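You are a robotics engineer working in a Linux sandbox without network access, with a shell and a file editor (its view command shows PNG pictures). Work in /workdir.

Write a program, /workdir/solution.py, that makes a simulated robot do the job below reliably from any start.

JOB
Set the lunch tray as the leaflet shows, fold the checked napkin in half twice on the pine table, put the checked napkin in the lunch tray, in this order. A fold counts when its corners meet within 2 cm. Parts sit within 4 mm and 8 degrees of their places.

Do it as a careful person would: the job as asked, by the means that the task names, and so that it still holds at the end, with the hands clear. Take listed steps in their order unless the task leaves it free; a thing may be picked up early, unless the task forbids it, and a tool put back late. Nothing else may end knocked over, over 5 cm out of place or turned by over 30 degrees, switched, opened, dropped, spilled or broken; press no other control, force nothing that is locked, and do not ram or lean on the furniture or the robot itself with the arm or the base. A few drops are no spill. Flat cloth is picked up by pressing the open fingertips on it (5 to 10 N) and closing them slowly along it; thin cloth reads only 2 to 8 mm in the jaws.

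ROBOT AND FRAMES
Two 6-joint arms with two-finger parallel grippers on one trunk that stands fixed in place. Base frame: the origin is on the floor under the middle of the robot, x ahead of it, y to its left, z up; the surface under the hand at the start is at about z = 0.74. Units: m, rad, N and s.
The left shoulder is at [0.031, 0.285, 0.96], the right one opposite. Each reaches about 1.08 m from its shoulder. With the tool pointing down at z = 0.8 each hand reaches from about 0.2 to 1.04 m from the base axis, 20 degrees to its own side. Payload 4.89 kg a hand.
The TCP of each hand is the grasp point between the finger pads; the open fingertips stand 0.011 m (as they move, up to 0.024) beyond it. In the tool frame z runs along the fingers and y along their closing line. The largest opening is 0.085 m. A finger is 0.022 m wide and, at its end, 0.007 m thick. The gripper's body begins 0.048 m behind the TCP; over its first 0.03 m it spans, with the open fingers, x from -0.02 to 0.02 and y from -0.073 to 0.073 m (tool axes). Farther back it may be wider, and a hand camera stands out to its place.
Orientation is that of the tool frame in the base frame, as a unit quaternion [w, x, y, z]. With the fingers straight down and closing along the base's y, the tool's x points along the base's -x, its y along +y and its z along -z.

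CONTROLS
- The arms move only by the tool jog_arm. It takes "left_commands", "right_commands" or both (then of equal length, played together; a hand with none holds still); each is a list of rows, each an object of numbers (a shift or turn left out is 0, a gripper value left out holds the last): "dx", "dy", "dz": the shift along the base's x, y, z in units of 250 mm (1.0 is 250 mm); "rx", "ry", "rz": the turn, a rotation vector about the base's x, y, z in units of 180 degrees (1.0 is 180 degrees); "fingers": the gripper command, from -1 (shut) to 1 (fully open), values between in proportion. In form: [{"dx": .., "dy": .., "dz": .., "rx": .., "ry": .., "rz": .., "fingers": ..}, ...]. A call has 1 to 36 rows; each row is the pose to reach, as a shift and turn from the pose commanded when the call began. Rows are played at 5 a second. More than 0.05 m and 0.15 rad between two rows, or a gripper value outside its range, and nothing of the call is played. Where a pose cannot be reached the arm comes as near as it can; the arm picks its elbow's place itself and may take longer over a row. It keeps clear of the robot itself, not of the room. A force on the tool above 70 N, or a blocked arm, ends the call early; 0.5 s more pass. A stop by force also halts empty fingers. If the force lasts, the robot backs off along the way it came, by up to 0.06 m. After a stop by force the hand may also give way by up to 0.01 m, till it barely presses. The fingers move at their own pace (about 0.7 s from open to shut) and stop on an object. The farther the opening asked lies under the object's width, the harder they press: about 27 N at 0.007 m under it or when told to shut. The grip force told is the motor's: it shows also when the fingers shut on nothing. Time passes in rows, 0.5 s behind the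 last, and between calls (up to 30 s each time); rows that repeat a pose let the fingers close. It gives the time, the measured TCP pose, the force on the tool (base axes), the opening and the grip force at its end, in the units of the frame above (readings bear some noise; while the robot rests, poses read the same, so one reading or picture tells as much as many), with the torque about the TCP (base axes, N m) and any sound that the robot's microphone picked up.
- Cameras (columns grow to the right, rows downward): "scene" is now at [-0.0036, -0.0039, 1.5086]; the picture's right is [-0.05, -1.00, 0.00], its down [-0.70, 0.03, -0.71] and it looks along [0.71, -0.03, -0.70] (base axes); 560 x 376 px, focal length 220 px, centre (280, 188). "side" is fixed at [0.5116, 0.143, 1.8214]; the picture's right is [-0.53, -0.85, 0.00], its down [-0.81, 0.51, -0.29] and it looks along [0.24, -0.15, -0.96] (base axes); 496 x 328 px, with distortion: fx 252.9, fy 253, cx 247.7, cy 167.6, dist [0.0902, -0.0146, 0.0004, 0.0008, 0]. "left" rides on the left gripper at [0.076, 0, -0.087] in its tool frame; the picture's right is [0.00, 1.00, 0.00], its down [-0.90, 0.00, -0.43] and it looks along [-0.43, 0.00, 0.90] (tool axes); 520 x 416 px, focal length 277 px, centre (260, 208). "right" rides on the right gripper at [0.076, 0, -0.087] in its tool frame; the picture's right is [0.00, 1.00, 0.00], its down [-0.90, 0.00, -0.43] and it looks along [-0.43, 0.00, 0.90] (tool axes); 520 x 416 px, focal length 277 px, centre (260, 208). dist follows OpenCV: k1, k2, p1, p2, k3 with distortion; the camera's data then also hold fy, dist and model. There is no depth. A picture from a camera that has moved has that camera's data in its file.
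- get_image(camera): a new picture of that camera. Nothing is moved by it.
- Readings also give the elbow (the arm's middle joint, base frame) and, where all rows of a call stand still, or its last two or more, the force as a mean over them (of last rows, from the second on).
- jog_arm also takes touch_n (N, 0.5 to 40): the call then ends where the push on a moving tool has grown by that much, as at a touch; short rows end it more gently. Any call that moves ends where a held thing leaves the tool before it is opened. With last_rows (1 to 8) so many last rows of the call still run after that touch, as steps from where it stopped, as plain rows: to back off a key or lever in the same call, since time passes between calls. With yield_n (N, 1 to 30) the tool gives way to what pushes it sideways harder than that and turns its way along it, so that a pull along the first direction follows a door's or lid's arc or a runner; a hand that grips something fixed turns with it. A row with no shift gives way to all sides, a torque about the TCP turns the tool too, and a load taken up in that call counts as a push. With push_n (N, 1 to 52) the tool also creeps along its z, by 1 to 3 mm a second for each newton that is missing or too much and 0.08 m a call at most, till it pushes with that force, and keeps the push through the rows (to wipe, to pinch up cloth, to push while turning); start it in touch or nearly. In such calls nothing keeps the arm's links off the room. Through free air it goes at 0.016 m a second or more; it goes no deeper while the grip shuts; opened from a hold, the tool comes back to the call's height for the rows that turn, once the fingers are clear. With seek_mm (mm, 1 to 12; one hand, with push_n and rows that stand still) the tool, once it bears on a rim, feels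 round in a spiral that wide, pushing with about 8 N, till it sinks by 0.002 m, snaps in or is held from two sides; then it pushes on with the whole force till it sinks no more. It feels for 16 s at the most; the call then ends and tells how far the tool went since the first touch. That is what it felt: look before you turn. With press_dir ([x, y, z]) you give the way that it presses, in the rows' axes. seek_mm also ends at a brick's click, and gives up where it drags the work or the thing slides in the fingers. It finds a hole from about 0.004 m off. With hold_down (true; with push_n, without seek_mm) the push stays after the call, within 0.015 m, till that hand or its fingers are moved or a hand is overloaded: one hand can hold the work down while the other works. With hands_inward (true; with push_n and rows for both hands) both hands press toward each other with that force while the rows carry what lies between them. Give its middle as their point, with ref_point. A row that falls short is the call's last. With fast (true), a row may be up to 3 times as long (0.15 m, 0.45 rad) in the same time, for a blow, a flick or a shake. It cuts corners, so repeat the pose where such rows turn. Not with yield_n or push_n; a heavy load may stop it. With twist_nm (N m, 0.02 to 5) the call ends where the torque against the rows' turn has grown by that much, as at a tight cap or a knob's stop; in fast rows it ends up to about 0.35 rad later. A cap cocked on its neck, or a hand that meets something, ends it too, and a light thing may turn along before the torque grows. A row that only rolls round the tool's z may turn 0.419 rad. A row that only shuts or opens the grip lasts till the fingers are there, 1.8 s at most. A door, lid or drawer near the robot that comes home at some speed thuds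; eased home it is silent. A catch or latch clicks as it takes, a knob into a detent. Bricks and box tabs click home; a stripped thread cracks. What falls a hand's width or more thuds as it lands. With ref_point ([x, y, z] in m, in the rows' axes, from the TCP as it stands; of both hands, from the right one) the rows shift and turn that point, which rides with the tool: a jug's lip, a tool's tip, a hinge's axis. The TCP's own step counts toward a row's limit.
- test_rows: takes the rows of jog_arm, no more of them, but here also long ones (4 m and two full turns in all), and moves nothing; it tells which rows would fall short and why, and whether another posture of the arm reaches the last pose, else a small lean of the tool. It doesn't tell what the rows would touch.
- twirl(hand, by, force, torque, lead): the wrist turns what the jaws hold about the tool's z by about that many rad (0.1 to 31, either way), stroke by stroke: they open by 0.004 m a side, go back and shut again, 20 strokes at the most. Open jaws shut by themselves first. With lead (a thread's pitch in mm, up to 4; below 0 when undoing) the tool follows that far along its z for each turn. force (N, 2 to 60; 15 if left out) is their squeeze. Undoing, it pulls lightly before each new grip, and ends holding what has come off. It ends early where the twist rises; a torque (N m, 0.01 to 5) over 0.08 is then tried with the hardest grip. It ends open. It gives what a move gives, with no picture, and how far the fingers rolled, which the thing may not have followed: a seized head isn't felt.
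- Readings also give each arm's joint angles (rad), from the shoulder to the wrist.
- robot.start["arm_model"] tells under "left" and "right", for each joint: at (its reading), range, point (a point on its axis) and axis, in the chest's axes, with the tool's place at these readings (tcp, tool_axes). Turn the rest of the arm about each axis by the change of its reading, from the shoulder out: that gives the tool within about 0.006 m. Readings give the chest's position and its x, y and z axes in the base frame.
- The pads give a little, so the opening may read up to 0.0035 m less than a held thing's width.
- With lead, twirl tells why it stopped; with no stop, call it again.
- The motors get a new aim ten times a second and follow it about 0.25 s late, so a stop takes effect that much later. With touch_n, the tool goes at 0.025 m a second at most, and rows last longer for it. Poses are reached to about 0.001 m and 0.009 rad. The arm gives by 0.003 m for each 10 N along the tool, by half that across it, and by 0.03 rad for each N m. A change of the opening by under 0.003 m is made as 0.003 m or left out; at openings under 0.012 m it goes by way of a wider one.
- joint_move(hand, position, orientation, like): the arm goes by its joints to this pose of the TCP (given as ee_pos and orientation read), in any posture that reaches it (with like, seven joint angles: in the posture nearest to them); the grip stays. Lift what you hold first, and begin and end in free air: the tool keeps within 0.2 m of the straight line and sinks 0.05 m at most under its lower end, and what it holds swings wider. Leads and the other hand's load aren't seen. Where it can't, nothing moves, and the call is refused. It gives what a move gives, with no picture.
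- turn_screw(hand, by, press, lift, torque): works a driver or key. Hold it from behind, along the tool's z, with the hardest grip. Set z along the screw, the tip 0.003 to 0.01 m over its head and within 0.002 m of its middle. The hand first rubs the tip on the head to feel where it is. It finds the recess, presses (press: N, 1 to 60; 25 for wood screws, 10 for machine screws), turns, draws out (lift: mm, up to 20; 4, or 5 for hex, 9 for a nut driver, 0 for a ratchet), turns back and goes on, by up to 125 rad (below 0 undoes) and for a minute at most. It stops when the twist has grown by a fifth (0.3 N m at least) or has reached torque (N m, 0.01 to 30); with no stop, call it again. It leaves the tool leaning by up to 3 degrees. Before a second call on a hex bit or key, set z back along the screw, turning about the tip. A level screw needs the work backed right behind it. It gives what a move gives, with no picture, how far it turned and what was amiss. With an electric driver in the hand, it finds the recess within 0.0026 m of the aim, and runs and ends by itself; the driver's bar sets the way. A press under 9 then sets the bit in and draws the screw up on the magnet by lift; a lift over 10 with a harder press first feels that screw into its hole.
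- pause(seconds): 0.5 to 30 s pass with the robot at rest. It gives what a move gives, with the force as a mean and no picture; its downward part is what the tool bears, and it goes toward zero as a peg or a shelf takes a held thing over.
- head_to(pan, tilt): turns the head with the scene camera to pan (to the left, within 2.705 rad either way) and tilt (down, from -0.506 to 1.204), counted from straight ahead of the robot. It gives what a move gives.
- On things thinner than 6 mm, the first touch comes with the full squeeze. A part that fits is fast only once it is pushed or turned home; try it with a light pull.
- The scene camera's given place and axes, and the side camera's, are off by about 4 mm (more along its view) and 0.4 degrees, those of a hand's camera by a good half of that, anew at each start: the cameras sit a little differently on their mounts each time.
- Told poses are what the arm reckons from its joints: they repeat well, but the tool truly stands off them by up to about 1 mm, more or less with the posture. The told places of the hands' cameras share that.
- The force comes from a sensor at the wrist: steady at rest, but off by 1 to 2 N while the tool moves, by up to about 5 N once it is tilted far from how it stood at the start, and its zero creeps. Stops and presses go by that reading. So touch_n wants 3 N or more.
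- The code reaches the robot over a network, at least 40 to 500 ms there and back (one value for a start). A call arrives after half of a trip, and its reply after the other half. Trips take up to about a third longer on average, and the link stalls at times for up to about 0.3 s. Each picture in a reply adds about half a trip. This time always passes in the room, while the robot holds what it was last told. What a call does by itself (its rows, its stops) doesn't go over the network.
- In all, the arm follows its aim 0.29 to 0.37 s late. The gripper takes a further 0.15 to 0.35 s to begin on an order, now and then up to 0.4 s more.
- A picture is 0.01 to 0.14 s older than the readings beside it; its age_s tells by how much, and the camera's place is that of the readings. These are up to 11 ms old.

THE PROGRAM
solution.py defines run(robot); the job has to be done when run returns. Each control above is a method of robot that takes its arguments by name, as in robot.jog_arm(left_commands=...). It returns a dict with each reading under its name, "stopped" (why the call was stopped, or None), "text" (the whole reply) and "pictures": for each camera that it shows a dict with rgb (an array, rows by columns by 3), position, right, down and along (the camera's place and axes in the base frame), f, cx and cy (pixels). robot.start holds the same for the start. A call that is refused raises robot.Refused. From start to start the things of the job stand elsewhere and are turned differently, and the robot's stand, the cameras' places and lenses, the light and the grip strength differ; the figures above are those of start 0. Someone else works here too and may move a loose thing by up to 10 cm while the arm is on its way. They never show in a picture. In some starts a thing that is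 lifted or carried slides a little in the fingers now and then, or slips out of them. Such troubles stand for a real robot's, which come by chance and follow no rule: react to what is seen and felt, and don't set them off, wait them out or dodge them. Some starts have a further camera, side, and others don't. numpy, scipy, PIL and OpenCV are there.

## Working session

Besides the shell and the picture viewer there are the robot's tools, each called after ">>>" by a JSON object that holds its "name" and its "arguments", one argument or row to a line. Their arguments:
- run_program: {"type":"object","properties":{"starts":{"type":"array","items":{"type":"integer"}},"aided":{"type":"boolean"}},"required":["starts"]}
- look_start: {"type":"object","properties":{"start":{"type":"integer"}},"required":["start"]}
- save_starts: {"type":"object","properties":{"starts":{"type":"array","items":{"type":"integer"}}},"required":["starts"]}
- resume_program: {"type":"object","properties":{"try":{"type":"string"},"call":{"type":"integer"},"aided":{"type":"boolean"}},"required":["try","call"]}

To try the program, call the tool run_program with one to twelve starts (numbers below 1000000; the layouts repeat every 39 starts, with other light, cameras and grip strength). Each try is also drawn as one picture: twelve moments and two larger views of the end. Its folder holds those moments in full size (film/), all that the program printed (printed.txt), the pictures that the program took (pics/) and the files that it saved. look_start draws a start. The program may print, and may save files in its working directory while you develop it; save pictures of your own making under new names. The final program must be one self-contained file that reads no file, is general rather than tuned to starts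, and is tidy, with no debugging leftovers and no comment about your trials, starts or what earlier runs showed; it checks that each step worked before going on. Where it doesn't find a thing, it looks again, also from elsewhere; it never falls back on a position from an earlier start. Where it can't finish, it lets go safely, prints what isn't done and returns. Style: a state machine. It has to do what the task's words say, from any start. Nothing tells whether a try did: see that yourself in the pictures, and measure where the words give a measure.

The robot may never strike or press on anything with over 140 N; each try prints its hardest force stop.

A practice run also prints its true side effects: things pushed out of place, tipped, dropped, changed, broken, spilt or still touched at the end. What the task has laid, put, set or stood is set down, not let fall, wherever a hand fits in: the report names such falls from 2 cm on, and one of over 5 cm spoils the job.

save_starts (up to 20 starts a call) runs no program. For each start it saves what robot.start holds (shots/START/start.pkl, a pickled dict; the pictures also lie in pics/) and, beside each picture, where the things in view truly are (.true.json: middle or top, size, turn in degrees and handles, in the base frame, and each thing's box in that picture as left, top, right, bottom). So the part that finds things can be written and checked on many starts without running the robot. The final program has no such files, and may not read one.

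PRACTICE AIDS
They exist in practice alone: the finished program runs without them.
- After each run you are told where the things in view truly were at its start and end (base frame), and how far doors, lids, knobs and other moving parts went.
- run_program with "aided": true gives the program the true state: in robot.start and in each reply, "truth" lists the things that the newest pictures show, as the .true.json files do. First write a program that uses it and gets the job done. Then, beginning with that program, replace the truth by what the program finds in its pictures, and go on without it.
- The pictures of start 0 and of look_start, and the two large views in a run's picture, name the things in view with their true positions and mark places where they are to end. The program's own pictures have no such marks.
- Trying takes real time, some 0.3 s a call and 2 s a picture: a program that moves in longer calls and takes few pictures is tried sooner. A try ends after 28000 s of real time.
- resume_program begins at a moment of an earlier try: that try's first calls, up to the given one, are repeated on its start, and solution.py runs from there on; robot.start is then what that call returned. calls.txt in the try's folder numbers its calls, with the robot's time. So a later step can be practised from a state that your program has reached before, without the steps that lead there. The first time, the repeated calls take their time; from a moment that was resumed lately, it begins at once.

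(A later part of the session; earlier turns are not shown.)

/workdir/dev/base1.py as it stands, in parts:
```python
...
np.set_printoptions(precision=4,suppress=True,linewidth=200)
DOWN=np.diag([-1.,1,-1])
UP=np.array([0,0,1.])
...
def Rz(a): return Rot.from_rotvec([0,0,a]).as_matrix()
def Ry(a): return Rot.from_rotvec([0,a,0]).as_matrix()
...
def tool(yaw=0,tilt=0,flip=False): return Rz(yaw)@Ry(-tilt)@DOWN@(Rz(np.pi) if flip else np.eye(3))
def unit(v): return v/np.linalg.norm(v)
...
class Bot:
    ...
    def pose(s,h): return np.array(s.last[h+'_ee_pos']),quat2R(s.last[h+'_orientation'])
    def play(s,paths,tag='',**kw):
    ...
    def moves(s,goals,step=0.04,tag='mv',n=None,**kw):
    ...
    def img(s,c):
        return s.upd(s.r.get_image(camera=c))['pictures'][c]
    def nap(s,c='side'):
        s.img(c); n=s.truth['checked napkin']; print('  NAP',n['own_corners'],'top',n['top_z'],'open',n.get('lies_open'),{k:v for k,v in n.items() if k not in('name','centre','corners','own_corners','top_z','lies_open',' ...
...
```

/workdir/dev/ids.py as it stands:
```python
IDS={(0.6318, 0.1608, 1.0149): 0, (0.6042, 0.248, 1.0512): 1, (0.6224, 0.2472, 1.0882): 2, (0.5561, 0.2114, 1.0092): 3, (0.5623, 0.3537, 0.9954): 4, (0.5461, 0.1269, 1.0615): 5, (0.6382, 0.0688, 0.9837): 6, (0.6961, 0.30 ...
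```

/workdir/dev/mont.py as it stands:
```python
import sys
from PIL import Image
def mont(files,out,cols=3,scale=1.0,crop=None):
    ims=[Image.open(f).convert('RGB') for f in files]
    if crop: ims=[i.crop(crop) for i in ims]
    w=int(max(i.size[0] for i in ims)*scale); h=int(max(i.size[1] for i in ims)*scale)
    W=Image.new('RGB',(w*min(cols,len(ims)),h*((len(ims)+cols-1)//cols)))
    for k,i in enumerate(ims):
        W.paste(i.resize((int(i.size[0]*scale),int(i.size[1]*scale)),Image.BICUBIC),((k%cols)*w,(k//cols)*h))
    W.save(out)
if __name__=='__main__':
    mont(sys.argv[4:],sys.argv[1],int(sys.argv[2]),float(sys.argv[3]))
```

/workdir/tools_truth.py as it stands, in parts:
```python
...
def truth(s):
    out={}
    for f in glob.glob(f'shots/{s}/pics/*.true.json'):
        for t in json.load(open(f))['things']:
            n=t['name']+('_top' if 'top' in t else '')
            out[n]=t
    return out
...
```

>>> {"name": "run_program", "arguments": {
  "starts": [18,23,2,24],
  "aided": true
}}

```text
start 18: the program ran to its end; ended at 26 s after 28 calls; force stops 0; side effects: none; picture: runs/006_start18/film.png
truly, at the start (base frame, m): olive jar middle [0.589, -0.348, 0.766], turned 166.0 degrees; tiramisu jar middle [0.544, -0.04, 0.771], turned 24.0 degrees; small glass middle [0.588, -0.421, 0.777], turned -95.0 degrees; lemonade bottle middle [0.789, -0.385, 0.809], turned 47.0 degrees; salt cellar middle [0.706, -0.325, 0.768], turned 158.0 degrees; pepper pot middle [0.531, -0.266, 0.768], turned -74.0 degrees; checked napkin middle [0.695, 0.271, 0.74], its own corners [[0.544, 0.453, 0.741], [0.517, 0.131, 0.741], [0.838, 0.097, 0.741], [0.865, 0.419, 0.741]], 100% lying open; pine table top [0.842, 0.08, 0.74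], turned -90.0 degrees; lunch tray top [0.713, -0.123, 0.746], turned -90.0 degrees; lunch tray middle [0.744, -0.145, 0.754], turned -90.0 degrees
truly, at the end (base frame, m): olive jar middle [0.589, -0.348, 0.766], turned 166.0 degrees; tiramisu jar middle [0.544, -0.04, 0.771], turned 24.0 degrees; small glass middle [0.588, -0.421, 0.777], turned -95.0 degrees; lemonade bottle middle [0.789, -0.385, 0.809], turned 47.0 degrees; salt cellar middle [0.706, -0.325, 0.768], turned 158.0 degrees; pepper pot middle [0.531, -0.266, 0.768], turned -74.0 degrees; checked napkin middle [0.629, 0.181, 0.743], its own corners [[0.658, 0.342, 0.744], [0.661, 0.024, 0.743], [0.684, 0.023, 0.741], [0.674, 0.346, 0.741]], 46% lying open; pine table top [0.842, 0.08, 0.74], turned -90.0 degrees; lunch tray top [0.713, -0.123, 0.746], turned -90.0 degrees; lunch tray middle [0.744, -0.145, 0.754], turned -90.0 degrees
7.5 F [-2.2, 0.5, 7.6] gap 0.0021 27.0 wall 10.2
  NAP [[0.574, 0.447, 0.74], [0.543, 0.13, 0.741], [0.833, 0.099, 0.741], [0.859, 0.422, 0.741]] top 0.754 open 0.96 {}
mv l [0.5818 0.4347 0.7956] -> [0.5819, 0.4343, 0.7923] None t 9.2 F [0.1, -0.5, -0.4] gap 0.0024 3.3 wall 5.9
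mv r [0.5573 0.1425 0.7956] -> [0.5578, 0.142, 0.7919] None t 9.2 F [0.0, -0.6, -0.4] gap 0.0021 27.2 wall 5.9
mv l [0.417  0.3316 0.8   ] -> [0.4167, 0.3319, 0.8004] None t 11.5 F [0.2, -0.4, -0.6] gap 0.0024 3.1 wall 9.4
mv r [0.417  0.0384 0.8   ] -> [0.4165, 0.0381, 0.8] None t 11.5 F [0.1, 1.2, -0.3] gap 0.0021 26.6 wall 9.4
  NAP [[0.41, 0.341, 0.765], [0.41, 0.024, 0.763], [0.691, 0.025, 0.741], [0.681, 0.349, 0.741]] top 0.786 open 0.93 {}
arc l [0.6194 0.3316 0.8722] -> [0.6198, 0.3315, 0.872] None t 15.7 F [0.3, -0.6, -0.6] gap 0.0024 4.0 wall 15.2
arc r [0.6194 0.0384 0.8722] -> [0.6205, 0.039, 0.8718] None t 15.7 F [0.1, 0.0, -0.8] gap 0.0021 26.7 wall 15.2
  NAP [[0.613, 0.34, 0.836], [0.614, 0.025, 0.835], [0.684, 0.023, 0.741], [0.674, 0.346, 0.741]] top 0.858 open 0.43 {}
arc l [0.672  0.3316 0.776 ] -> [0.6719, 0.3313, 0.7762] None t 18.2 F [-0.4, -0.3, 0.2] gap 0.0024 3.6 wall 7.0
arc r [0.672  0.0384 0.776 ] -> [0.6714, 0.0381, 0.7763] None t 18.2 F [-0.4, 0.6, 0.4] gap 0.0021 27.0 wall 7.0
  NAP [[0.661, 0.341, 0.745], [0.662, 0.024, 0.742], [0.684, 0.023, 0.741], [0.674, 0.346, 0.741]] top 0.763 open 0.44 {}
mv l [0.6719 0.3313 0.7762] -> [0.6718, 0.3314, 0.7762] None t 20.4 F [0.1, 0.3, 0.4] gap 0.0252 0.1 wall 4.6
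mv r [0.6714 0.0381 0.7763] -> [0.6712, 0.0382, 0.7764] None t 20.4 F [-0.5, 0.1, 0.6] gap 0.0249 0.1 wall 4.6
  NAP [[0.658, 0.342, 0.743], [0.661, 0.024, 0.743], [0.684, 0.023, 0.741], [0.674, 0.346, 0.741]] top 0.764 open 0.46 {}
mv l [0.6918 0.3314 0.8462] -> [0.6923, 0.3316, 0.8461] None t 22.4 F [0.2, -0.1, 0.1] gap 0.0252 0.0 wall 4.6
mv r [0.6912 0.0382 0.8464] -> [0.6916, 0.0381, 0.8459] None t 22.4 F [-0.1, -0.3, -0.3] gap 0.0249 0.1 wall 4.6
  NAP [[0.658, 0.342, 0.744], [0.661, 0.024, 0.743], [0.684, 0.023, 0.741], [0.674, 0.346, 0.741]] top 0.763 open 0.46 {}
mv l [0.5493 0.1838 0.9023] -> [0.5484, 0.1836, 0.9027] None t 26.2 F [0.6, 0.1, 0.0] gap 0.0852 0.0 wall 3.8
mv r [ 0.5 -0.3  1. ] -> [0.4989, -0.2999, 1.0008] None t 26.2 F [-0.9, 0.7, -0.4] gap 0.0249 0.1 wall 3.8
  NAP [[0.658, 0.342, 0.744], [0.661, 0.024, 0.743], [0.684, 0.023, 0.741], [0.674, 0.346, 0.741]] top 0.763 open 0.46 {}
RESULT x 0 [-16.  -4.   3.] [-23.   1.   2.]

start 23: the program ran to its end; ended at 37 s after 28 calls; force stops 0; side effects: none; picture: runs/006_start23/film.png
truly, at the start (base frame, m): olive jar middle [0.603, -0.427, 0.766], turned -148.0 degrees; tiramisu jar middle [0.547, -0.054, 0.771], turned 22.0 degrees; small glass middle [0.655, -0.333, 0.777], turned -47.0 degrees; lemonade bottle middle [0.728, -0.435, 0.809], turned -79.0 degrees; salt cellar middle [0.855, -0.348, 0.768], turned -61.0 degrees; pepper pot middle [0.561, -0.247, 0.768], turned 19.0 degrees; checked napkin middle [0.7, 0.26, 0.74], its own corners [[0.514, 0.406, 0.741], [0.554, 0.086, 0.741], [0.875, 0.119, 0.741], [0.835, 0.44, 0.741]], 100% lying open; pine table top [0.842, 0.08, 0.74], turned -90.0 degrees; lunch tray top [0.713, -0.123, 0.746], turned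 -90.0 degrees; lunch tray middle [0.744, -0.145, 0.754], turned -90.0 degrees
truly, at the end (base frame, m): olive jar middle [0.603, -0.427, 0.766], turned -148.0 degrees; tiramisu jar middle [0.547, -0.054, 0.771], turned 22.0 degrees; small glass middle [0.655, -0.333, 0.777], turned -47.0 degrees; lemonade bottle middle [0.728, -0.435, 0.809], turned -79.0 degrees; salt cellar middle [0.855, -0.348, 0.768], turned -61.0 degrees; pepper pot middle [0.561, -0.247, 0.768], turned 19.0 degrees; checked napkin middle [0.632, 0.174, 0.743], its own corners [[0.673, 0.343, 0.742], [0.669, 0.027, 0.744], [0.684, 0.008, 0.741], [0.692, 0.332, 0.741]], 47% lying open; pine table top [0.842, 0.08, 0.74], turned -90.0 degrees; lunch tray top [0.713, -0.123, 0.746], turned -90.0 degrees; lunch tray middle [0.744, -0.145, 0.754], turned -90.0 degrees; leaflet middle [1.007, 0.172, 0.873], turned -92.0 degrees
 [0.4, 0.6, 6.3] gap 0.002 43.5 wall 12.4
  NAP [[0.553, 0.408, 0.74], [0.583, 0.091, 0.74], [0.875, 0.122, 0.741], [0.831, 0.443, 0.741]] top 0.753 open 0.97 {}
mv l [0.5548 0.3956 0.7956] -> [0.5543, 0.3955, 0.7932] None t 14.0 F [-0.1, -0.4, 0.0] gap 0.0017 44.4 wall 7.5
mv r [0.5917 0.1062 0.7955] -> [0.5904, 0.1053, 0.7917] None t 14.0 F [-0.4, 0.1, -0.4] gap 0.002 44.0 wall 7.5
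mv l [0.417  0.3309 0.8   ] -> [0.4172, 0.3308, 0.7997] None t 16.5 F [0.1, 0.0, -0.2] gap 0.0017 44.4 wall 10.3
mv r [0.417  0.0391 0.8   ] -> [0.4171, 0.0392, 0.7997] None t 16.5 F [0.1, -0.2, 0.3] gap 0.002 43.7 wall 10.3
  NAP [[0.416, 0.344, 0.775], [0.412, 0.027, 0.764], [0.692, 0.01, 0.741], [0.699, 0.334, 0.741]] top 0.786 open 0.95 {}
arc l [0.6352 0.3309 0.8707] -> [0.6351, 0.3311, 0.8711] None t 21.5 F [0.2, -0.7, 0.4] gap 0.0017 44.2 wall 18.6
arc r [0.6352 0.0391 0.8707] -> [0.6354, 0.0393, 0.8715] None t 21.5 F [-1.9, -0.4, 0.6] gap 0.002 43.7 wall 18.6
  NAP [[0.626, 0.344, 0.847], [0.616, 0.027, 0.842], [0.684, 0.008, 0.741], [0.692, 0.332, 0.741]] top 0.858 open 0.46 {}
arc l [0.693  0.3309 0.7731] -> [0.6932, 0.3306, 0.7726] None t 24.5 F [0.9, -0.9, 1.5] gap 0.0017 44.0 wall 8.4
arc r [0.693  0.0391 0.7731] -> [0.6933, 0.0391, 0.7733] None t 24.5 F [-2.2, -0.3, 1.7] gap 0.002 43.8 wall 8.4
  NAP [[0.681, 0.344, 0.751], [0.671, 0.027, 0.745], [0.684, 0.008, 0.741], [0.692, 0.332, 0.741]] top 0.762 open 0.47 {}
mv l [0.6932 0.3306 0.7726] -> [0.693, 0.3307, 0.7725] None t 27.7 F [0.9, -1.0, 1.0] gap 0.0248 0.0 wall 4.1
mv r [0.6933 0.0391 0.7733] -> [0.6932, 0.0392, 0.7731] None t 27.7 F [-1.9, 0.1, 1.0] gap 0.0248 0.1 wall 4.1
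  NAP [[0.673, 0.343, 0.742], [0.669, 0.027, 0.744], [0.684, 0.008, 0.741], [0.692, 0.332, 0.741]] top 0.763 open 0.47 {}
mv l [0.713  0.3307 0.8425] -> [0.713, 0.331, 0.8427] None t 30.7 F [0.8, -0.5, 0.7] gap 0.0248 0.0 wall 2.2
mv r [0.7132 0.0392 0.8431] -> [0.7124, 0.0391, 0.8426] None t 30.7 F [-1.6, 0.1, 0.4] gap 0.0248 0.2 wall 2.2
  NAP [[0.673, 0.343, 0.742], [0.669, 0.027, 0.744], [0.684, 0.008, 0.741], [0.692, 0.332, 0.741]] top 0.763 open 0.47 {}
mv l [0.5595 0.1775 0.902 ] -> [0.5594, 0.1777, 0.9021] None t 36.4 F [0.5, -0.6, 0.3] gap 0.0847 0.0 wall 3.1
mv r [ 0.5 -0.3  1. ] -> [0.5008, -0.2997, 1.0] None t 36.4 F [-0.6, -0.2, 0.1] gap 0.0248 0.1 wall 3.1
  NAP [[0.673, 0.343, 0.742], [0.669, 0.027, 0.744], [0.684, 0.008, 0.741], [0.692, 0.332, 0.741]] top 0.763 open 0.47 {}
RESULT x 0.5 [-19.  11.   1.] [-15.  19.   3.]

start 2: the program ran to its end; ended at 30 s after 28 calls; force stops 0; side effects: none; picture: runs/006_start2/film.png
truly, at the start (base frame, m): olive jar middle [0.555, -0.007, 0.766], turned 163.0 degrees; tiramisu jar middle [0.675, -0.296, 0.771], turned -157.0 degrees; small glass middle [0.881, -0.418, 0.777], turned -56.0 degrees; lemonade bottle middle [0.637, -0.374, 0.809], turned 116.0 degrees; salt cellar middle [0.753, -0.314, 0.768], turned -166.0 degrees; pepper pot middle [0.531, -0.127, 0.768], turned -122.0 degrees; checked napkin middle [0.737, 0.284, 0.74], its own corners [[0.6, 0.477, 0.741], [0.549, 0.157, 0.741], [0.866, 0.1, 0.741], [0.918, 0.419, 0.741]], 100% lying open; pine table top [0.842, 0.13, 0.74], turned -90.0 degrees; lunch tray top [0.713, -0.073, 0.746], turned -90.0 degrees; lunch tray middle [0.744, -0.095, 0.754], turned -90.0 degrees
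truly, at the end (base frame, m): olive jar middle [0.555, -0.007, 0.766], turned 163.0 degrees; tiramisu jar middle [0.675, -0.296, 0.771], turned -157.0 degrees; small glass middle [0.881, -0.418, 0.777], turned -56.0 degrees; lemonade bottle middle [0.637, -0.374, 0.809], turned 116.0 degrees; salt cellar middle [0.753, -0.314, 0.768], turned -166.0 degrees; pepper pot middle [0.531, -0.127, 0.768], turned -122.0 degrees; checked napkin middle [0.666, 0.31, 0.745], its own corners [[0.716, 0.383, 0.747], [0.53, 0.201, 0.741], [0.809, 0.227, 0.741], [0.665, 0.516, 0.741]], 54% lying open; pine table top [0.842, 0.13, 0.74], turned -90.0 degrees; lunch tray top [0.713, -0.073, 0.746], turned -90.0 degrees; lunch tray middle [0.744, -0.095, 0.754], turned -90.0 degrees
5] None t 8.7 F [-1.3, -1.9, 6.3] gap 0.0 11.7 wall 10.3
  NAP [[0.596, 0.448, 0.74], [0.556, 0.175, 0.741], [0.858, 0.101, 0.741], [0.914, 0.419, 0.741]] top 0.752 open 0.98 {}
mv l [0.6082 0.4341 0.7953] -> [0.6074, 0.4333, 0.7926] None t 11.1 F [-0.1, 0.2, -0.2] gap 0.0024 6.3 wall 6.9
mv r [0.5704 0.1958 0.7955] -> [0.5698, 0.1952, 0.7925] None t 11.1 F [-0.1, -0.1, 0.4] gap 0.0 12.1 wall 6.9
mv l [0.417  0.3556 0.8   ] -> [0.4165, 0.3558, 0.8004] None t 13.8 F [0.1, 0.0, 0.1] gap 0.0024 6.6 wall 10.6
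mv r [0.417  0.1144 0.8   ] -> [0.4167, 0.1141, 0.7997] None t 13.8 F [-0.1, -0.5, 0.3] gap 0.0 11.7 wall 10.6
  NAP [[0.401, 0.362, 0.764], [0.519, 0.103, 0.741], [0.812, 0.227, 0.741], [0.669, 0.517, 0.741]] top 0.787 open 0.98 {}
arc l [0.6627 0.3556 0.8722] -> [0.6632, 0.355, 0.8725] None t 18.2 F [0.0, 0.4, 0.2] gap 0.0024 6.8 wall 13.7
arc r [0.6627 0.1144 0.8722] -> [0.6629, 0.1149, 0.8727] None t 18.2 F [-0.3, -0.9, 0.8] gap 0.0 12.0 wall 13.7
  NAP [[0.647, 0.362, 0.835], [0.511, 0.177, 0.748], [0.809, 0.227, 0.741], [0.666, 0.517, 0.741]] top 0.858 open 0.61 {}
arc l [0.7265 0.3556 0.776 ] -> [0.7267, 0.3561, 0.7753] None t 20.8 F [-0.1, 0.2, 0.8] gap 0.0024 6.8 wall 6.8
arc r [0.7265 0.1144 0.776 ] -> [0.7265, 0.115, 0.7756] None t 20.8 F [-0.8, -0.5, 0.4] gap 0.0 11.9 wall 6.8
  NAP [[0.711, 0.366, 0.742], [0.531, 0.2, 0.741], [0.809, 0.227, 0.741], [0.665, 0.516, 0.741]] top 0.77 open 0.54 {}
mv l [0.7267 0.3561 0.7753] -> [0.7266, 0.3562, 0.7755] None t 23.4 F [0.1, 0.1, 0.5] gap 0.0252 0.1 wall 5.9
mv r [0.7265 0.115  0.7756] -> [0.7267, 0.1148, 0.7759] None t 23.4 F [-0.8, -0.5, 0.5] gap 0.0247 0.1 wall 5.9
  NAP [[0.714, 0.381, 0.747], [0.53, 0.201, 0.741], [0.809, 0.227, 0.741], [0.665, 0.516, 0.741]] top 0.769 open 0.54 {}
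mv l [0.7466 0.3562 0.8455] -> [0.7465, 0.3562, 0.8454] None t 25.8 F [0.1, 0.5, 0.5] gap 0.0252 0.1 wall 5.0
mv r [0.7467 0.1148 0.8459] -> [0.7466, 0.1145, 0.846] None t 25.8 F [-0.2, 0.2, 0.5] gap 0.0247 0.1 wall 5.0
  NAP [[0.716, 0.383, 0.747], [0.53, 0.201, 0.741], [0.809, 0.227, 0.741], [0.665, 0.516, 0.741]] top 0.769 open 0.54 {}
mv l [0.56   0.3317 0.9025] -> [0.5599, 0.3316, 0.9018] None t 30.1 F [0.3, -0.1, 0.8] gap 0.0852 0.1 wall 2.7
mv r [ 0.5 -0.3  1. ] -> [0.499, -0.2993, 1.0] None t 30.1 F [-0.3, -0.3, 0.8] gap 0.0247 0.0 wall 2.7
  NAP [[0.716, 0.383, 0.747], [0.53, 0.201, 0.741], [0.809, 0.227, 0.741], [0.665, 0.516, 0.741]] top 0.769 open 0.54 {}
RESULT y 0 [  51. -133.    6.] [-279.  -26.    0.]

start 24: the program ran to its end; ended at 25 s after 28 calls; force stops 0; side effects: none; picture: runs/006_start24/film.png
truly, at the start (base frame, m): olive jar middle [0.54, -0.182, 0.766], turned 23.0 degrees; tiramisu jar middle [0.544, -0.001, 0.771], turned -44.0 degrees; small glass middle [0.655, -0.274, 0.777], turned -80.0 degrees; lemonade bottle middle [0.764, -0.302, 0.809], turned -69.0 degrees; salt cellar middle [0.544, -0.076, 0.768], turned 98.0 degrees; pepper pot middle [0.544, -0.273, 0.768], turned 139.0 degrees; checked napkin middle [0.724, 0.273, 0.74], its own corners [[0.548, 0.429, 0.741], [0.569, 0.107, 0.741], [0.891, 0.122, 0.741], [0.87, 0.444, 0.741]], 100% lying open; pine table top [0.842, 0.13, 0.74], turned -90.0 degrees; lunch tray top [0.713, -0.073, 0.746], turned -90.0 degrees; lunch tray middle [0.744, -0.095, 0.754], turned -90.0 degrees
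truly, at the end (base frame, m): olive jar middle [0.54, -0.182, 0.766], turned 23.0 degrees; tiramisu jar middle [0.544, -0.001, 0.771], turned -44.0 degrees; small glass middle [0.655, -0.274, 0.777], turned -80.0 degrees; lemonade bottle middle [0.764, -0.302, 0.809], turned -69.0 degrees; salt cellar middle [0.544, -0.076, 0.768], turned 98.0 degrees; pepper pot middle [0.544, -0.273, 0.768], turned 139.0 degrees; checked napkin middle [0.665, 0.229, 0.743], its own corners [[0.675, 0.384, 0.743], [0.651, 0.09, 0.742], [0.709, 0.068, 0.741], [0.709, 0.391, 0.741]], 43% lying open; pine table top [0.842, 0.13, 0.74], turned -90.0 degrees; lunch tray top [0.713, -0.073, 0.746], turned -90.0 degrees; lunch tray middle [0.744, -0.095, 0.754], turned -90.0 degrees
-0.3, -2.5, 7.4] gap 0.0021 33.0 wall 9.9
  NAP [[0.551, 0.399, 0.74], [0.57, 0.136, 0.741], [0.887, 0.12, 0.741], [0.868, 0.443, 0.741]] top 0.753 open 0.98 {}
mv l [0.5649 0.3888 0.796 ] -> [0.5642, 0.388, 0.7931] None t 9.2 F [0.2, -0.6, -0.6] gap 0.0018 44.4 wall 6.9
mv r [0.582  0.1487 0.7951] -> [0.5804, 0.1495, 0.7913] None t 9.2 F [-0.9, 0.0, -0.5] gap 0.0021 33.3 wall 6.9
mv l [0.417  0.3554 0.8   ] -> [0.4176, 0.3556, 0.7994] None t 11.3 F [0.6, 0.0, -0.2] gap 0.0018 44.6 wall 9.7
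mv r [0.417  0.1146 0.8   ] -> [0.4177, 0.1141, 0.7989] None t 11.3 F [-0.1, -0.1, -0.7] gap 0.0021 33.6 wall 9.7
  NAP [[0.403, 0.365, 0.766], [0.404, 0.107, 0.763], [0.716, 0.069, 0.741], [0.715, 0.392, 0.741]] top 0.787 open 0.96 {}
arc l [0.6511 0.3554 0.8707] -> [0.6509, 0.3553, 0.8711] None t 15.4 F [0.3, -0.3, -0.3] gap 0.0018 45.4 wall 15.9
arc r [0.6511 0.1146 0.8707] -> [0.6512, 0.1145, 0.8712] None t 15.4 F [0.1, -0.3, 0.5] gap 0.0021 33.2 wall 15.9
  NAP [[0.626, 0.365, 0.844], [0.625, 0.108, 0.842], [0.708, 0.067, 0.741], [0.708, 0.391, 0.741]] top 0.864 open 0.39 {}
arc l [0.713  0.3554 0.7731] -> [0.705, 0.3552, 0.8098] None t 17.3 F [1.0, -0.5, -0.2] gap 0.0018 44.7 wall 7.5
arc r [0.713  0.1146 0.7731] -> [0.6962, 0.1144, 0.8236] None t 17.3 F [0.4, -0.7, 0.6] gap 0.0021 33.8 wall 7.5
  NAP [[0.677, 0.365, 0.785], [0.668, 0.108, 0.796], [0.708, 0.067, 0.741], [0.709, 0.391, 0.741]] top 0.818 open 0.42 {}
mv l [0.705  0.3552 0.8098] -> [0.7047, 0.3554, 0.8098] None t 19.3 F [0.8, 0.1, -0.3] gap 0.0248 0.0 wall 4.5
mv r [0.6962 0.1144 0.8236] -> [0.6961, 0.1145, 0.8237] None t 19.3 F [0.1, -1.3, 0.7] gap 0.0248 0.0 wall 4.5
  NAP [[0.675, 0.384, 0.743], [0.651, 0.09, 0.742], [0.709, 0.068, 0.741], [0.709, 0.391, 0.741]] top 0.76 open 0.43 {}
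mv l [0.7247 0.3554 0.8798] -> [0.7087, 0.3559, 0.8236] None t 20.5 F [1.0, 0.0, -1.0] gap 0.0248 0.0 wall 0.9
mv r [0.7161 0.1145 0.8937] -> [0.6971, 0.1132, 0.8302] None t 20.5 F [0.0, -1.2, 0.2] gap 0.0248 0.1 wall 0.9
  NAP [[0.675, 0.384, 0.743], [0.651, 0.09, 0.742], [0.709, 0.068, 0.741], [0.709, 0.391, 0.741]] top 0.76 open 0.43 {}
mv l [0.566  0.2333 0.9018] -> [0.5661, 0.2328, 0.9016] None t 24.6 F [0.8, 0.3, -0.3] gap 0.0851 0.0 wall 4.7
mv r [ 0.5 -0.3  1. ] -> [0.4999, -0.3005, 0.9995] None t 24.6 F [-0.4, 0.3, -0.9] gap 0.0248 0.0 wall 4.7
  NAP [[0.675, 0.384, 0.743], [0.651, 0.09, 0.742], [0.709, 0.068, 0.741], [0.709, 0.391, 0.741]] top 0.76 open 0.43 {}
RESULT y 0.5 [-34.  -7.   2.] [-58.  22.   1.]
```

```bash
cd /workdir; for d in $(ls -d runs/* | tail -4); do echo $d; grep -e NAP -e RESULT -e pinch -e stopped $d/printed.txt | cut -c1-200; done
```

```text
runs/006_start18
  NAP [[0.544, 0.453, 0.741], [0.517, 0.131, 0.741], [0.838, 0.097, 0.741], [0.865, 0.419, 0.741]] top 0.743 open 1.0 {}
pinch l [0.5824 0.4341 0.7699] -> [0.5818, 0.4347, 0.7656] None t 7.5 F [-2.4, 0.1, 7.1] gap 0.0024 3.1 wall 10.2
pinch r [0.5577 0.142  0.7708] -> [0.5573, 0.1425, 0.7656] None t 7.5 F [-2.2, 0.5, 7.6] gap 0.0021 27.0 wall 10.2
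  NAP [[0.574, 0.447, 0.74], [0.543, 0.13, 0.741], [0.833, 0.099, 0.741], [0.859, 0.422, 0.741]] top 0.754 open 0.96 {}
  NAP [[0.41, 0.341, 0.765], [0.41, 0.024, 0.763], [0.691, 0.025, 0.741], [0.681, 0.349, 0.741]] top 0.786 open 0.93 {}
  NAP [[0.613, 0.34, 0.836], [0.614, 0.025, 0.835], [0.684, 0.023, 0.741], [0.674, 0.346, 0.741]] top 0.858 open 0.43 {}
  NAP [[0.661, 0.341, 0.745], [0.662, 0.024, 0.742], [0.684, 0.023, 0.741], [0.674, 0.346, 0.741]] top 0.763 open 0.44 {}
  NAP [[0.658, 0.342, 0.743], [0.661, 0.024, 0.743], [0.684, 0.023, 0.741], [0.674, 0.346, 0.741]] top 0.764 open 0.46 {}
  NAP [[0.658, 0.342, 0.744], [0.661, 0.024, 0.743], [0.684, 0.023, 0.741], [0.674, 0.346, 0.741]] top 0.763 open 0.46 {}
  NAP [[0.658, 0.342, 0.744], [0.661, 0.024, 0.743], [0.684, 0.023, 0.741], [0.674, 0.346, 0.741]] top 0.763 open 0.46 {}
RESULT x 0 [-16.  -4.   3.] [-23.   1.   2.]
runs/006_start2
  NAP [[0.6, 0.477, 0.741], [0.549, 0.157, 0.741], [0.866, 0.1, 0.741], [0.918, 0.419, 0.741]] top 0.743 open 1.0 {}
pinch l [0.6074 0.4336 0.7696] -> [0.6082, 0.4341, 0.7653] None t 8.7 F [0.0, 2.2, 7.2] gap 0.0024 6.7 wall 10.3
pinch r [0.57   0.1956 0.7709] -> [0.5704, 0.1958, 0.7655] None t 8.7 F [-1.3, -1.9, 6.3] gap 0.0 11.7 wall 10.3
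  NAP [[0.596, 0.448, 0.74], [0.556, 0.175, 0.741], [0.858, 0.101, 0.741], [0.914, 0.419, 0.741]] top 0.752 open 0.98 {}
  NAP [[0.401, 0.362, 0.764], [0.519, 0.103, 0.741], [0.812, 0.227, 0.741], [0.669, 0.517, 0.741]] top 0.787 open 0.98 {}
  NAP [[0.647, 0.362, 0.835], [0.511, 0.177, 0.748], [0.809, 0.227, 0.741], [0.666, 0.517, 0.741]] top 0.858 open 0.61 {}
  NAP [[0.711, 0.366, 0.742], [0.531, 0.2, 0.741], [0.809, 0.227, 0.741], [0.665, 0.516, 0.741]] top 0.77 open 0.54 {}
  NAP [[0.714, 0.381, 0.747], [0.53, 0.201, 0.741], [0.809, 0.227, 0.741], [0.665, 0.516, 0.741]] top 0.769 open 0.54 {}
  NAP [[0.716, 0.383, 0.747], [0.53, 0.201, 0.741], [0.809, 0.227, 0.741], [0.665, 0.516, 0.741]] top 0.769 open 0.54 {}
  NAP [[0.716, 0.383, 0.747], [0.53, 0.201, 0.741], [0.809, 0.227, 0.741], [0.665, 0.516, 0.741]] top 0.769 open 0.54 {}
RESULT y 0 [  51. -133.    6.] [-279.  -26.    0.]
runs/006_start23
  NAP [[0.514, 0.406, 0.741], [0.554, 0.086, 0.741], [0.875, 0.119, 0.741], [0.835, 0.44, 0.741]] top 0.743 open 1.0 {}
pinch l [0.5546 0.3954 0.7695] -> [0.5548, 0.3956, 0.7656] None t 11.1 F [-4.4, -1.6, 18.2] gap 0.0017 44.0 wall 12.4
pinch r [0.5905 0.1051 0.7698] -> [0.5917, 0.1062, 0.7655] None t 11.1 F [0.4, 0.6, 6.3] gap 0.002 43.5 wall 12.4
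  NAP [[0.553, 0.408, 0.74], [0.583, 0.091, 0.74], [0.875, 0.122, 0.741], [0.831, 0.443, 0.741]] top 0.753 open 0.97 {}
  NAP [[0.416, 0.344, 0.775], [0.412, 0.027, 0.764], [0.692, 0.01, 0.741], [0.699, 0.334, 0.741]] top 0.786 open 0.95 {}
  NAP [[0.626, 0.344, 0.847], [0.616, 0.027, 0.842], [0.684, 0.008, 0.741], [0.692, 0.332, 0.741]] top 0.858 open 0.46 {}
  NAP [[0.681, 0.344, 0.751], [0.671, 0.027, 0.745], [0.684, 0.008, 0.741], [0.692, 0.332, 0.741]] top 0.762 open 0.47 {}
  NAP [[0.673, 0.343, 0.742], [0.669, 0.027, 0.744], [0.684, 0.008, 0.741], [0.692, 0.332, 0.741]] top 0.763 open 0.47 {}
  NAP [[0.673, 0.343, 0.742], [0.669, 0.027, 0.744], [0.684, 0.008, 0.741], [0.692, 0.332, 0.741]] top 0.763 open 0.47 {}
  NAP [[0.673, 0.343, 0.742], [0.669, 0.027, 0.744], [0.684, 0.008, 0.741], [0.692, 0.332, 0.741]] top 0.763 open 0.47 {}
RESULT x 0.5 [-19.  11.   1.] [-15.  19.   3.]
runs/006_start24
  NAP [[0.548, 0.429, 0.741], [0.569, 0.107, 0.741], [0.891, 0.122, 0.741], [0.87, 0.444, 0.741]] top 0.743 open 1.0 {}
pinch l [0.5639 0.3878 0.7693] -> [0.5649, 0.3888, 0.766] None t 7.2 F [0.6, 2.2, 7.0] gap 0.0018 44.9 wall 9.9
pinch r [0.5808 0.1493 0.7707] -> [0.582, 0.1487, 0.7651] None t 7.2 F [-0.3, -2.5, 7.4] gap 0.0021 33.0 wall 9.9
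  NAP [[0.551, 0.399, 0.74], [0.57, 0.136, 0.741], [0.887, 0.12, 0.741], [0.868, 0.443, 0.741]] top 0.753 open 0.98 {}
  NAP [[0.403, 0.365, 0.766], [0.404, 0.107, 0.763], [0.716, 0.069, 0.741], [0.715, 0.392, 0.741]] top 0.787 open 0.96 {}
  NAP [[0.626, 0.365, 0.844], [0.625, 0.108, 0.842], [0.708, 0.067, 0.741], [0.708, 0.391, 0.741]] top 0.864 open 0.39 {}
  NAP [[0.677, 0.365, 0.785], [0.668, 0.108, 0.796], [0.708, 0.067, 0.741], [0.709, 0.391, 0.741]] top 0.818 open 0.42 {}
  NAP [[0.675, 0.384, 0.743], [0.651, 0.09, 0.742], [0.709, 0.068, 0.741], [0.709, 0.391, 0.741]] top 0.76 open 0.43 {}
  NAP [[0.675, 0.384, 0.743], [0.651, 0.09, 0.742], [0.709, 0.068, 0.741], [0.709, 0.391, 0.741]] top 0.76 open 0.43 {}
  NAP [[0.675, 0.384, 0.743], [0.651, 0.09, 0.742], [0.709, 0.068, 0.741], [0.709, 0.391, 0.741]] top 0.76 open 0.43 {}
RESULT y 0.5 [-34.  -7.   2.] [-58.  22.   1.]
```

```bash
cd /workdir; ls runs/006_start18/pics/*.png | grep -v -e 000 -e side -e scene | xargs -n1 basename | tr '\n' ' '; python3 dev/mont.py tmp/a.png 4 0.95 $(ls runs/006_start18/pics/*.png | grep -v -e /000 -e side -e scene)
```

```text
006_left.png 007_right.png 011_left.png 012_right.png 016_left.png 019_left.png 020_right.png 023_left.png 027_left.png 028_right.png 031_left.png 
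```

View /workdir/tmp/a.png

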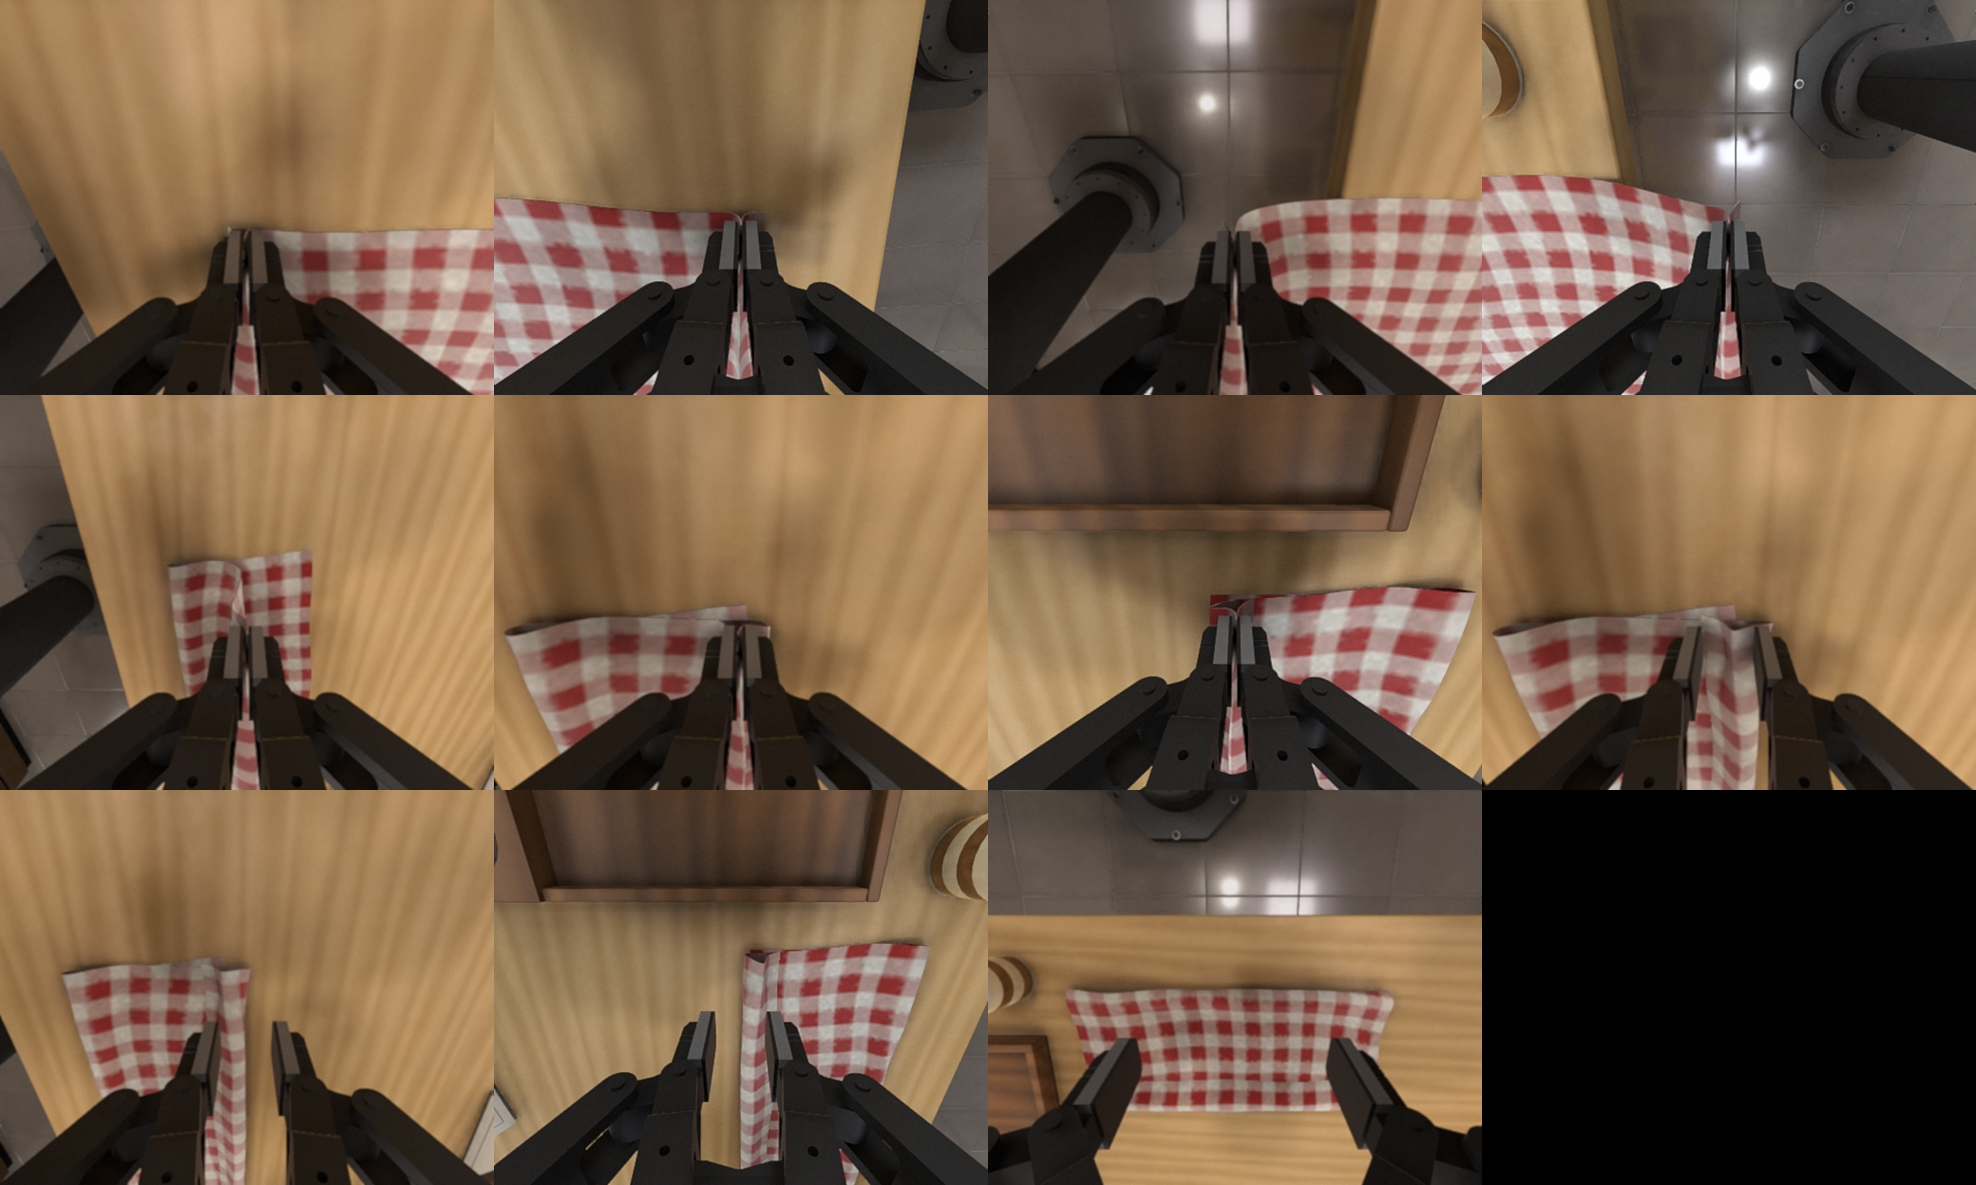

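```bash
cd /workdir; python3 - <<'E'
import sys; sys.path.insert(0,'dev')
from mont import mont
d='runs/006_start18/pics/'; e='runs/006_start24/pics/'; g='runs/006_start23/pics/'
import glob
L=sorted(glob.glob(e+'*left.png')); G=sorted(glob.glob(g+'*left.png'))
mont([d+'007_right.png',d+'020_right.png',d+'023_left.png',d+'028_right.png',G[-3],G[-2],L[1],L[-2]],'tmp/a.png',4,2.6,(170,150,350,290))
E
```

```text
(no output)
```

View /workdir/tmp/a.png

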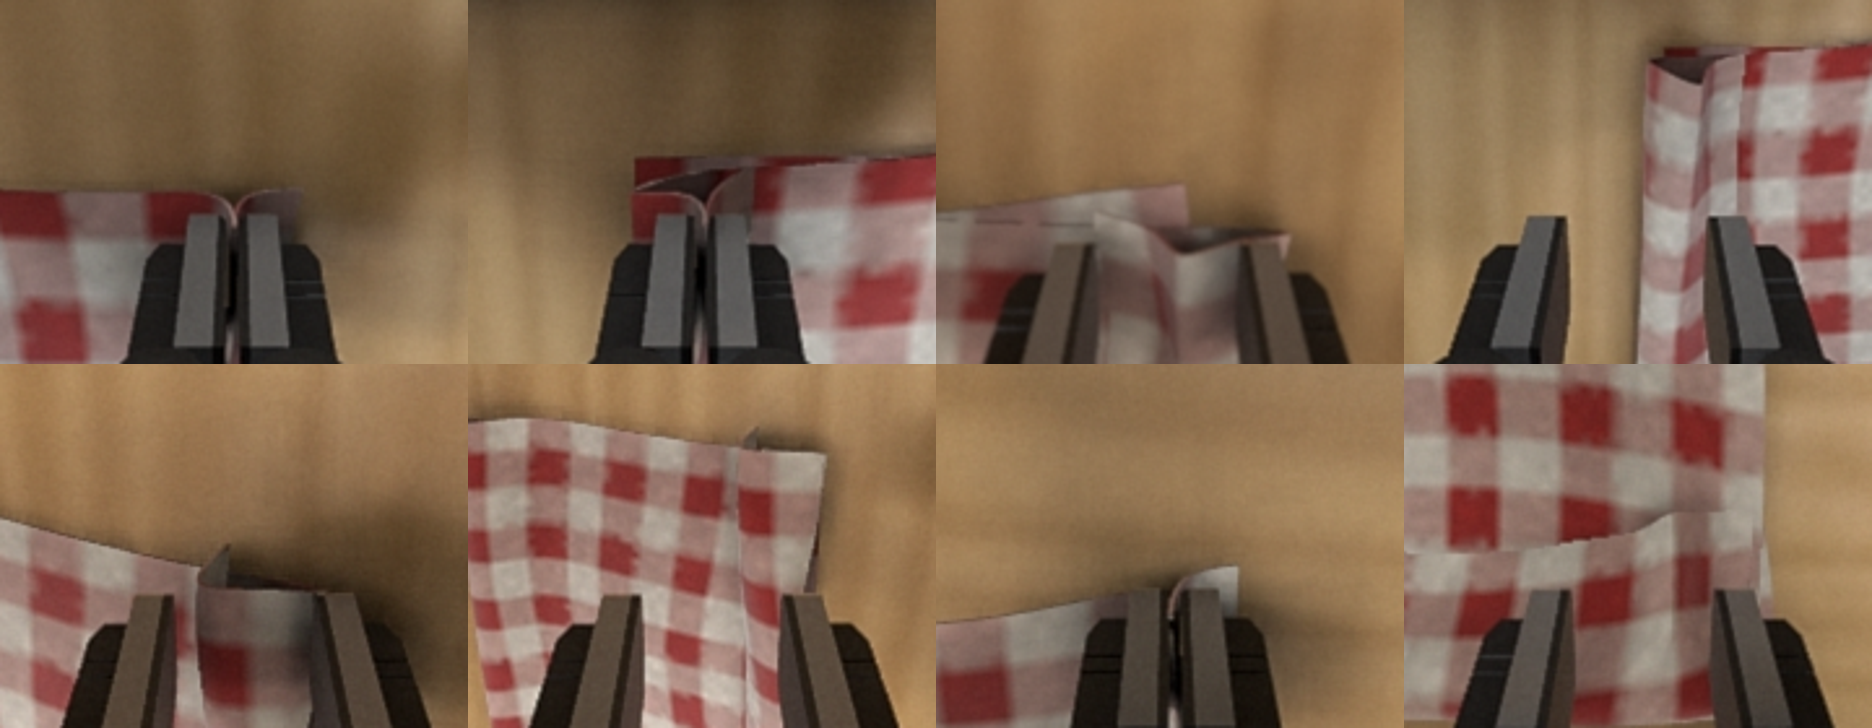

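```bash
cd /workdir; python3 - <<'E'
s=open('dev/base1.py').read()
s=s.replace("DOWN=np.diag","import builtins\n_log=open('log.txt','w')\ndef print(*a): builtins.print(*a,file=_log,flush=True)\nDOWN=np.diag",1)
open('dev/base1.py','w').write(s)
E
cat > dev/exp3.py <<'E'
def run(robot):
    b=Bot(robot)
    sid=IDS[tuple(robot.start['left_ee_pos'])]
    d,out,rot,zr={18:(0.012,0.01,0,0.75),23:(0.018,0.01,0,0.75),2:(0.025,0.01,0,0.75),24:(0.018,0.01,0.4,0.75),25:(0.018,0.0,0,0.76),17:(0.012,0.01,0.4,0.76)}[sid]
    C=b.nap(); tb=np.array(b.truth['pine table_top']['top'])
    ex=unit(C[3]-C[0]); ey=unit(C[0]-C[1]); yaw=np.arctan2(ex[1],ex[0])
    gap=d+out
    R={'left':tool(yaw-np.pi/2),'right':tool(yaw+np.pi/2)}
    g={'left':C[0]+(d-gap/2)*ex-0.013*ey,'right':C[1]+(d-gap/2)*ex+0.013*ey}
    H=('left','right')
    b.moves({h:(g[h]+0.16*UP,R[h],gap) for h in H})
    b.moves({h:(g[h]+0.029*UP,R[h],gap) for h in H})
    P={h:b.pose(h)[0] for h in H}
    n=4
    b.play({h:[(P[h],R[h],gap)]*3+[(P[h]+ex*gap/2*(i+1)/n,R[h],gap*(1-(i+1)/n)) for i in range(n)]+[(P[h]+ex*gap/2,R[h],0)] for h in H},'pinch',push_n=7)
    b.img('left'); b.img('right'); b.nap()
    P={h:b.pose(h)[0] for h in H}
    b.moves({h:(P[h]+0.03*UP,R[h],0) for h in H},step=0.015)
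    w=np.linalg.norm(P['left']-P['right']); xe=tb[0]-0.355
    yc=tb[1]-0.095+0.04+0.16
    Rr={h:Rz(-yaw)@R[h] for h in H}
    Q={'left':np.array([xe-0.09,yc+w/2,0.80]),'right':np.array([xe-0.09,yc-w/2,0.80])}
    b.moves({h:(Q[h],Rr[h],0) for h in H},step=0.025)
    b.img('left'); b.img('right'); C=b.nap()
    xf=(C[2][0]+C[3][0])/2-0.006; dy=(C[2][1]+C[3][1])/2-yc
    x0=Q['left'][0]; N=20
    path={h:[] for h in H}
    for i in range(1,N+1):
        a=i/N*np.pi
        for h in H:
            Rt=Ry(rot*i/N)@Rr[h]
            tip=np.array([x0+(xf-x0)*(1-np.cos(a))/2,Q[h][1]+dy*i/N,0.776*(1-i/N)+zr*i/N+0.11*np.sin(a)])
            path[h].append((tip-0.024*Rt[:,2],Rt,0))
    b.play(path,'arc'); b.img('left'); b.img('right'); b.nap()
    b.moves({h:(None,None,0.025) for h in H},n=2)
    b.moves({h:(b.pose(h)[0]+0.05*UP+[0.02,0,0],None,None) for h in H},step=0.015)
    b.img('left'); b.img('right'); C=b.nap()
    print('RESULT',d,out,rot,zr,(C[0]-C[3])*1000,(C[1]-C[2])*1000)
E
cat dev/base1.py dev/ids.py dev/exp3.py > solution.py
```

```text
(no output)
```

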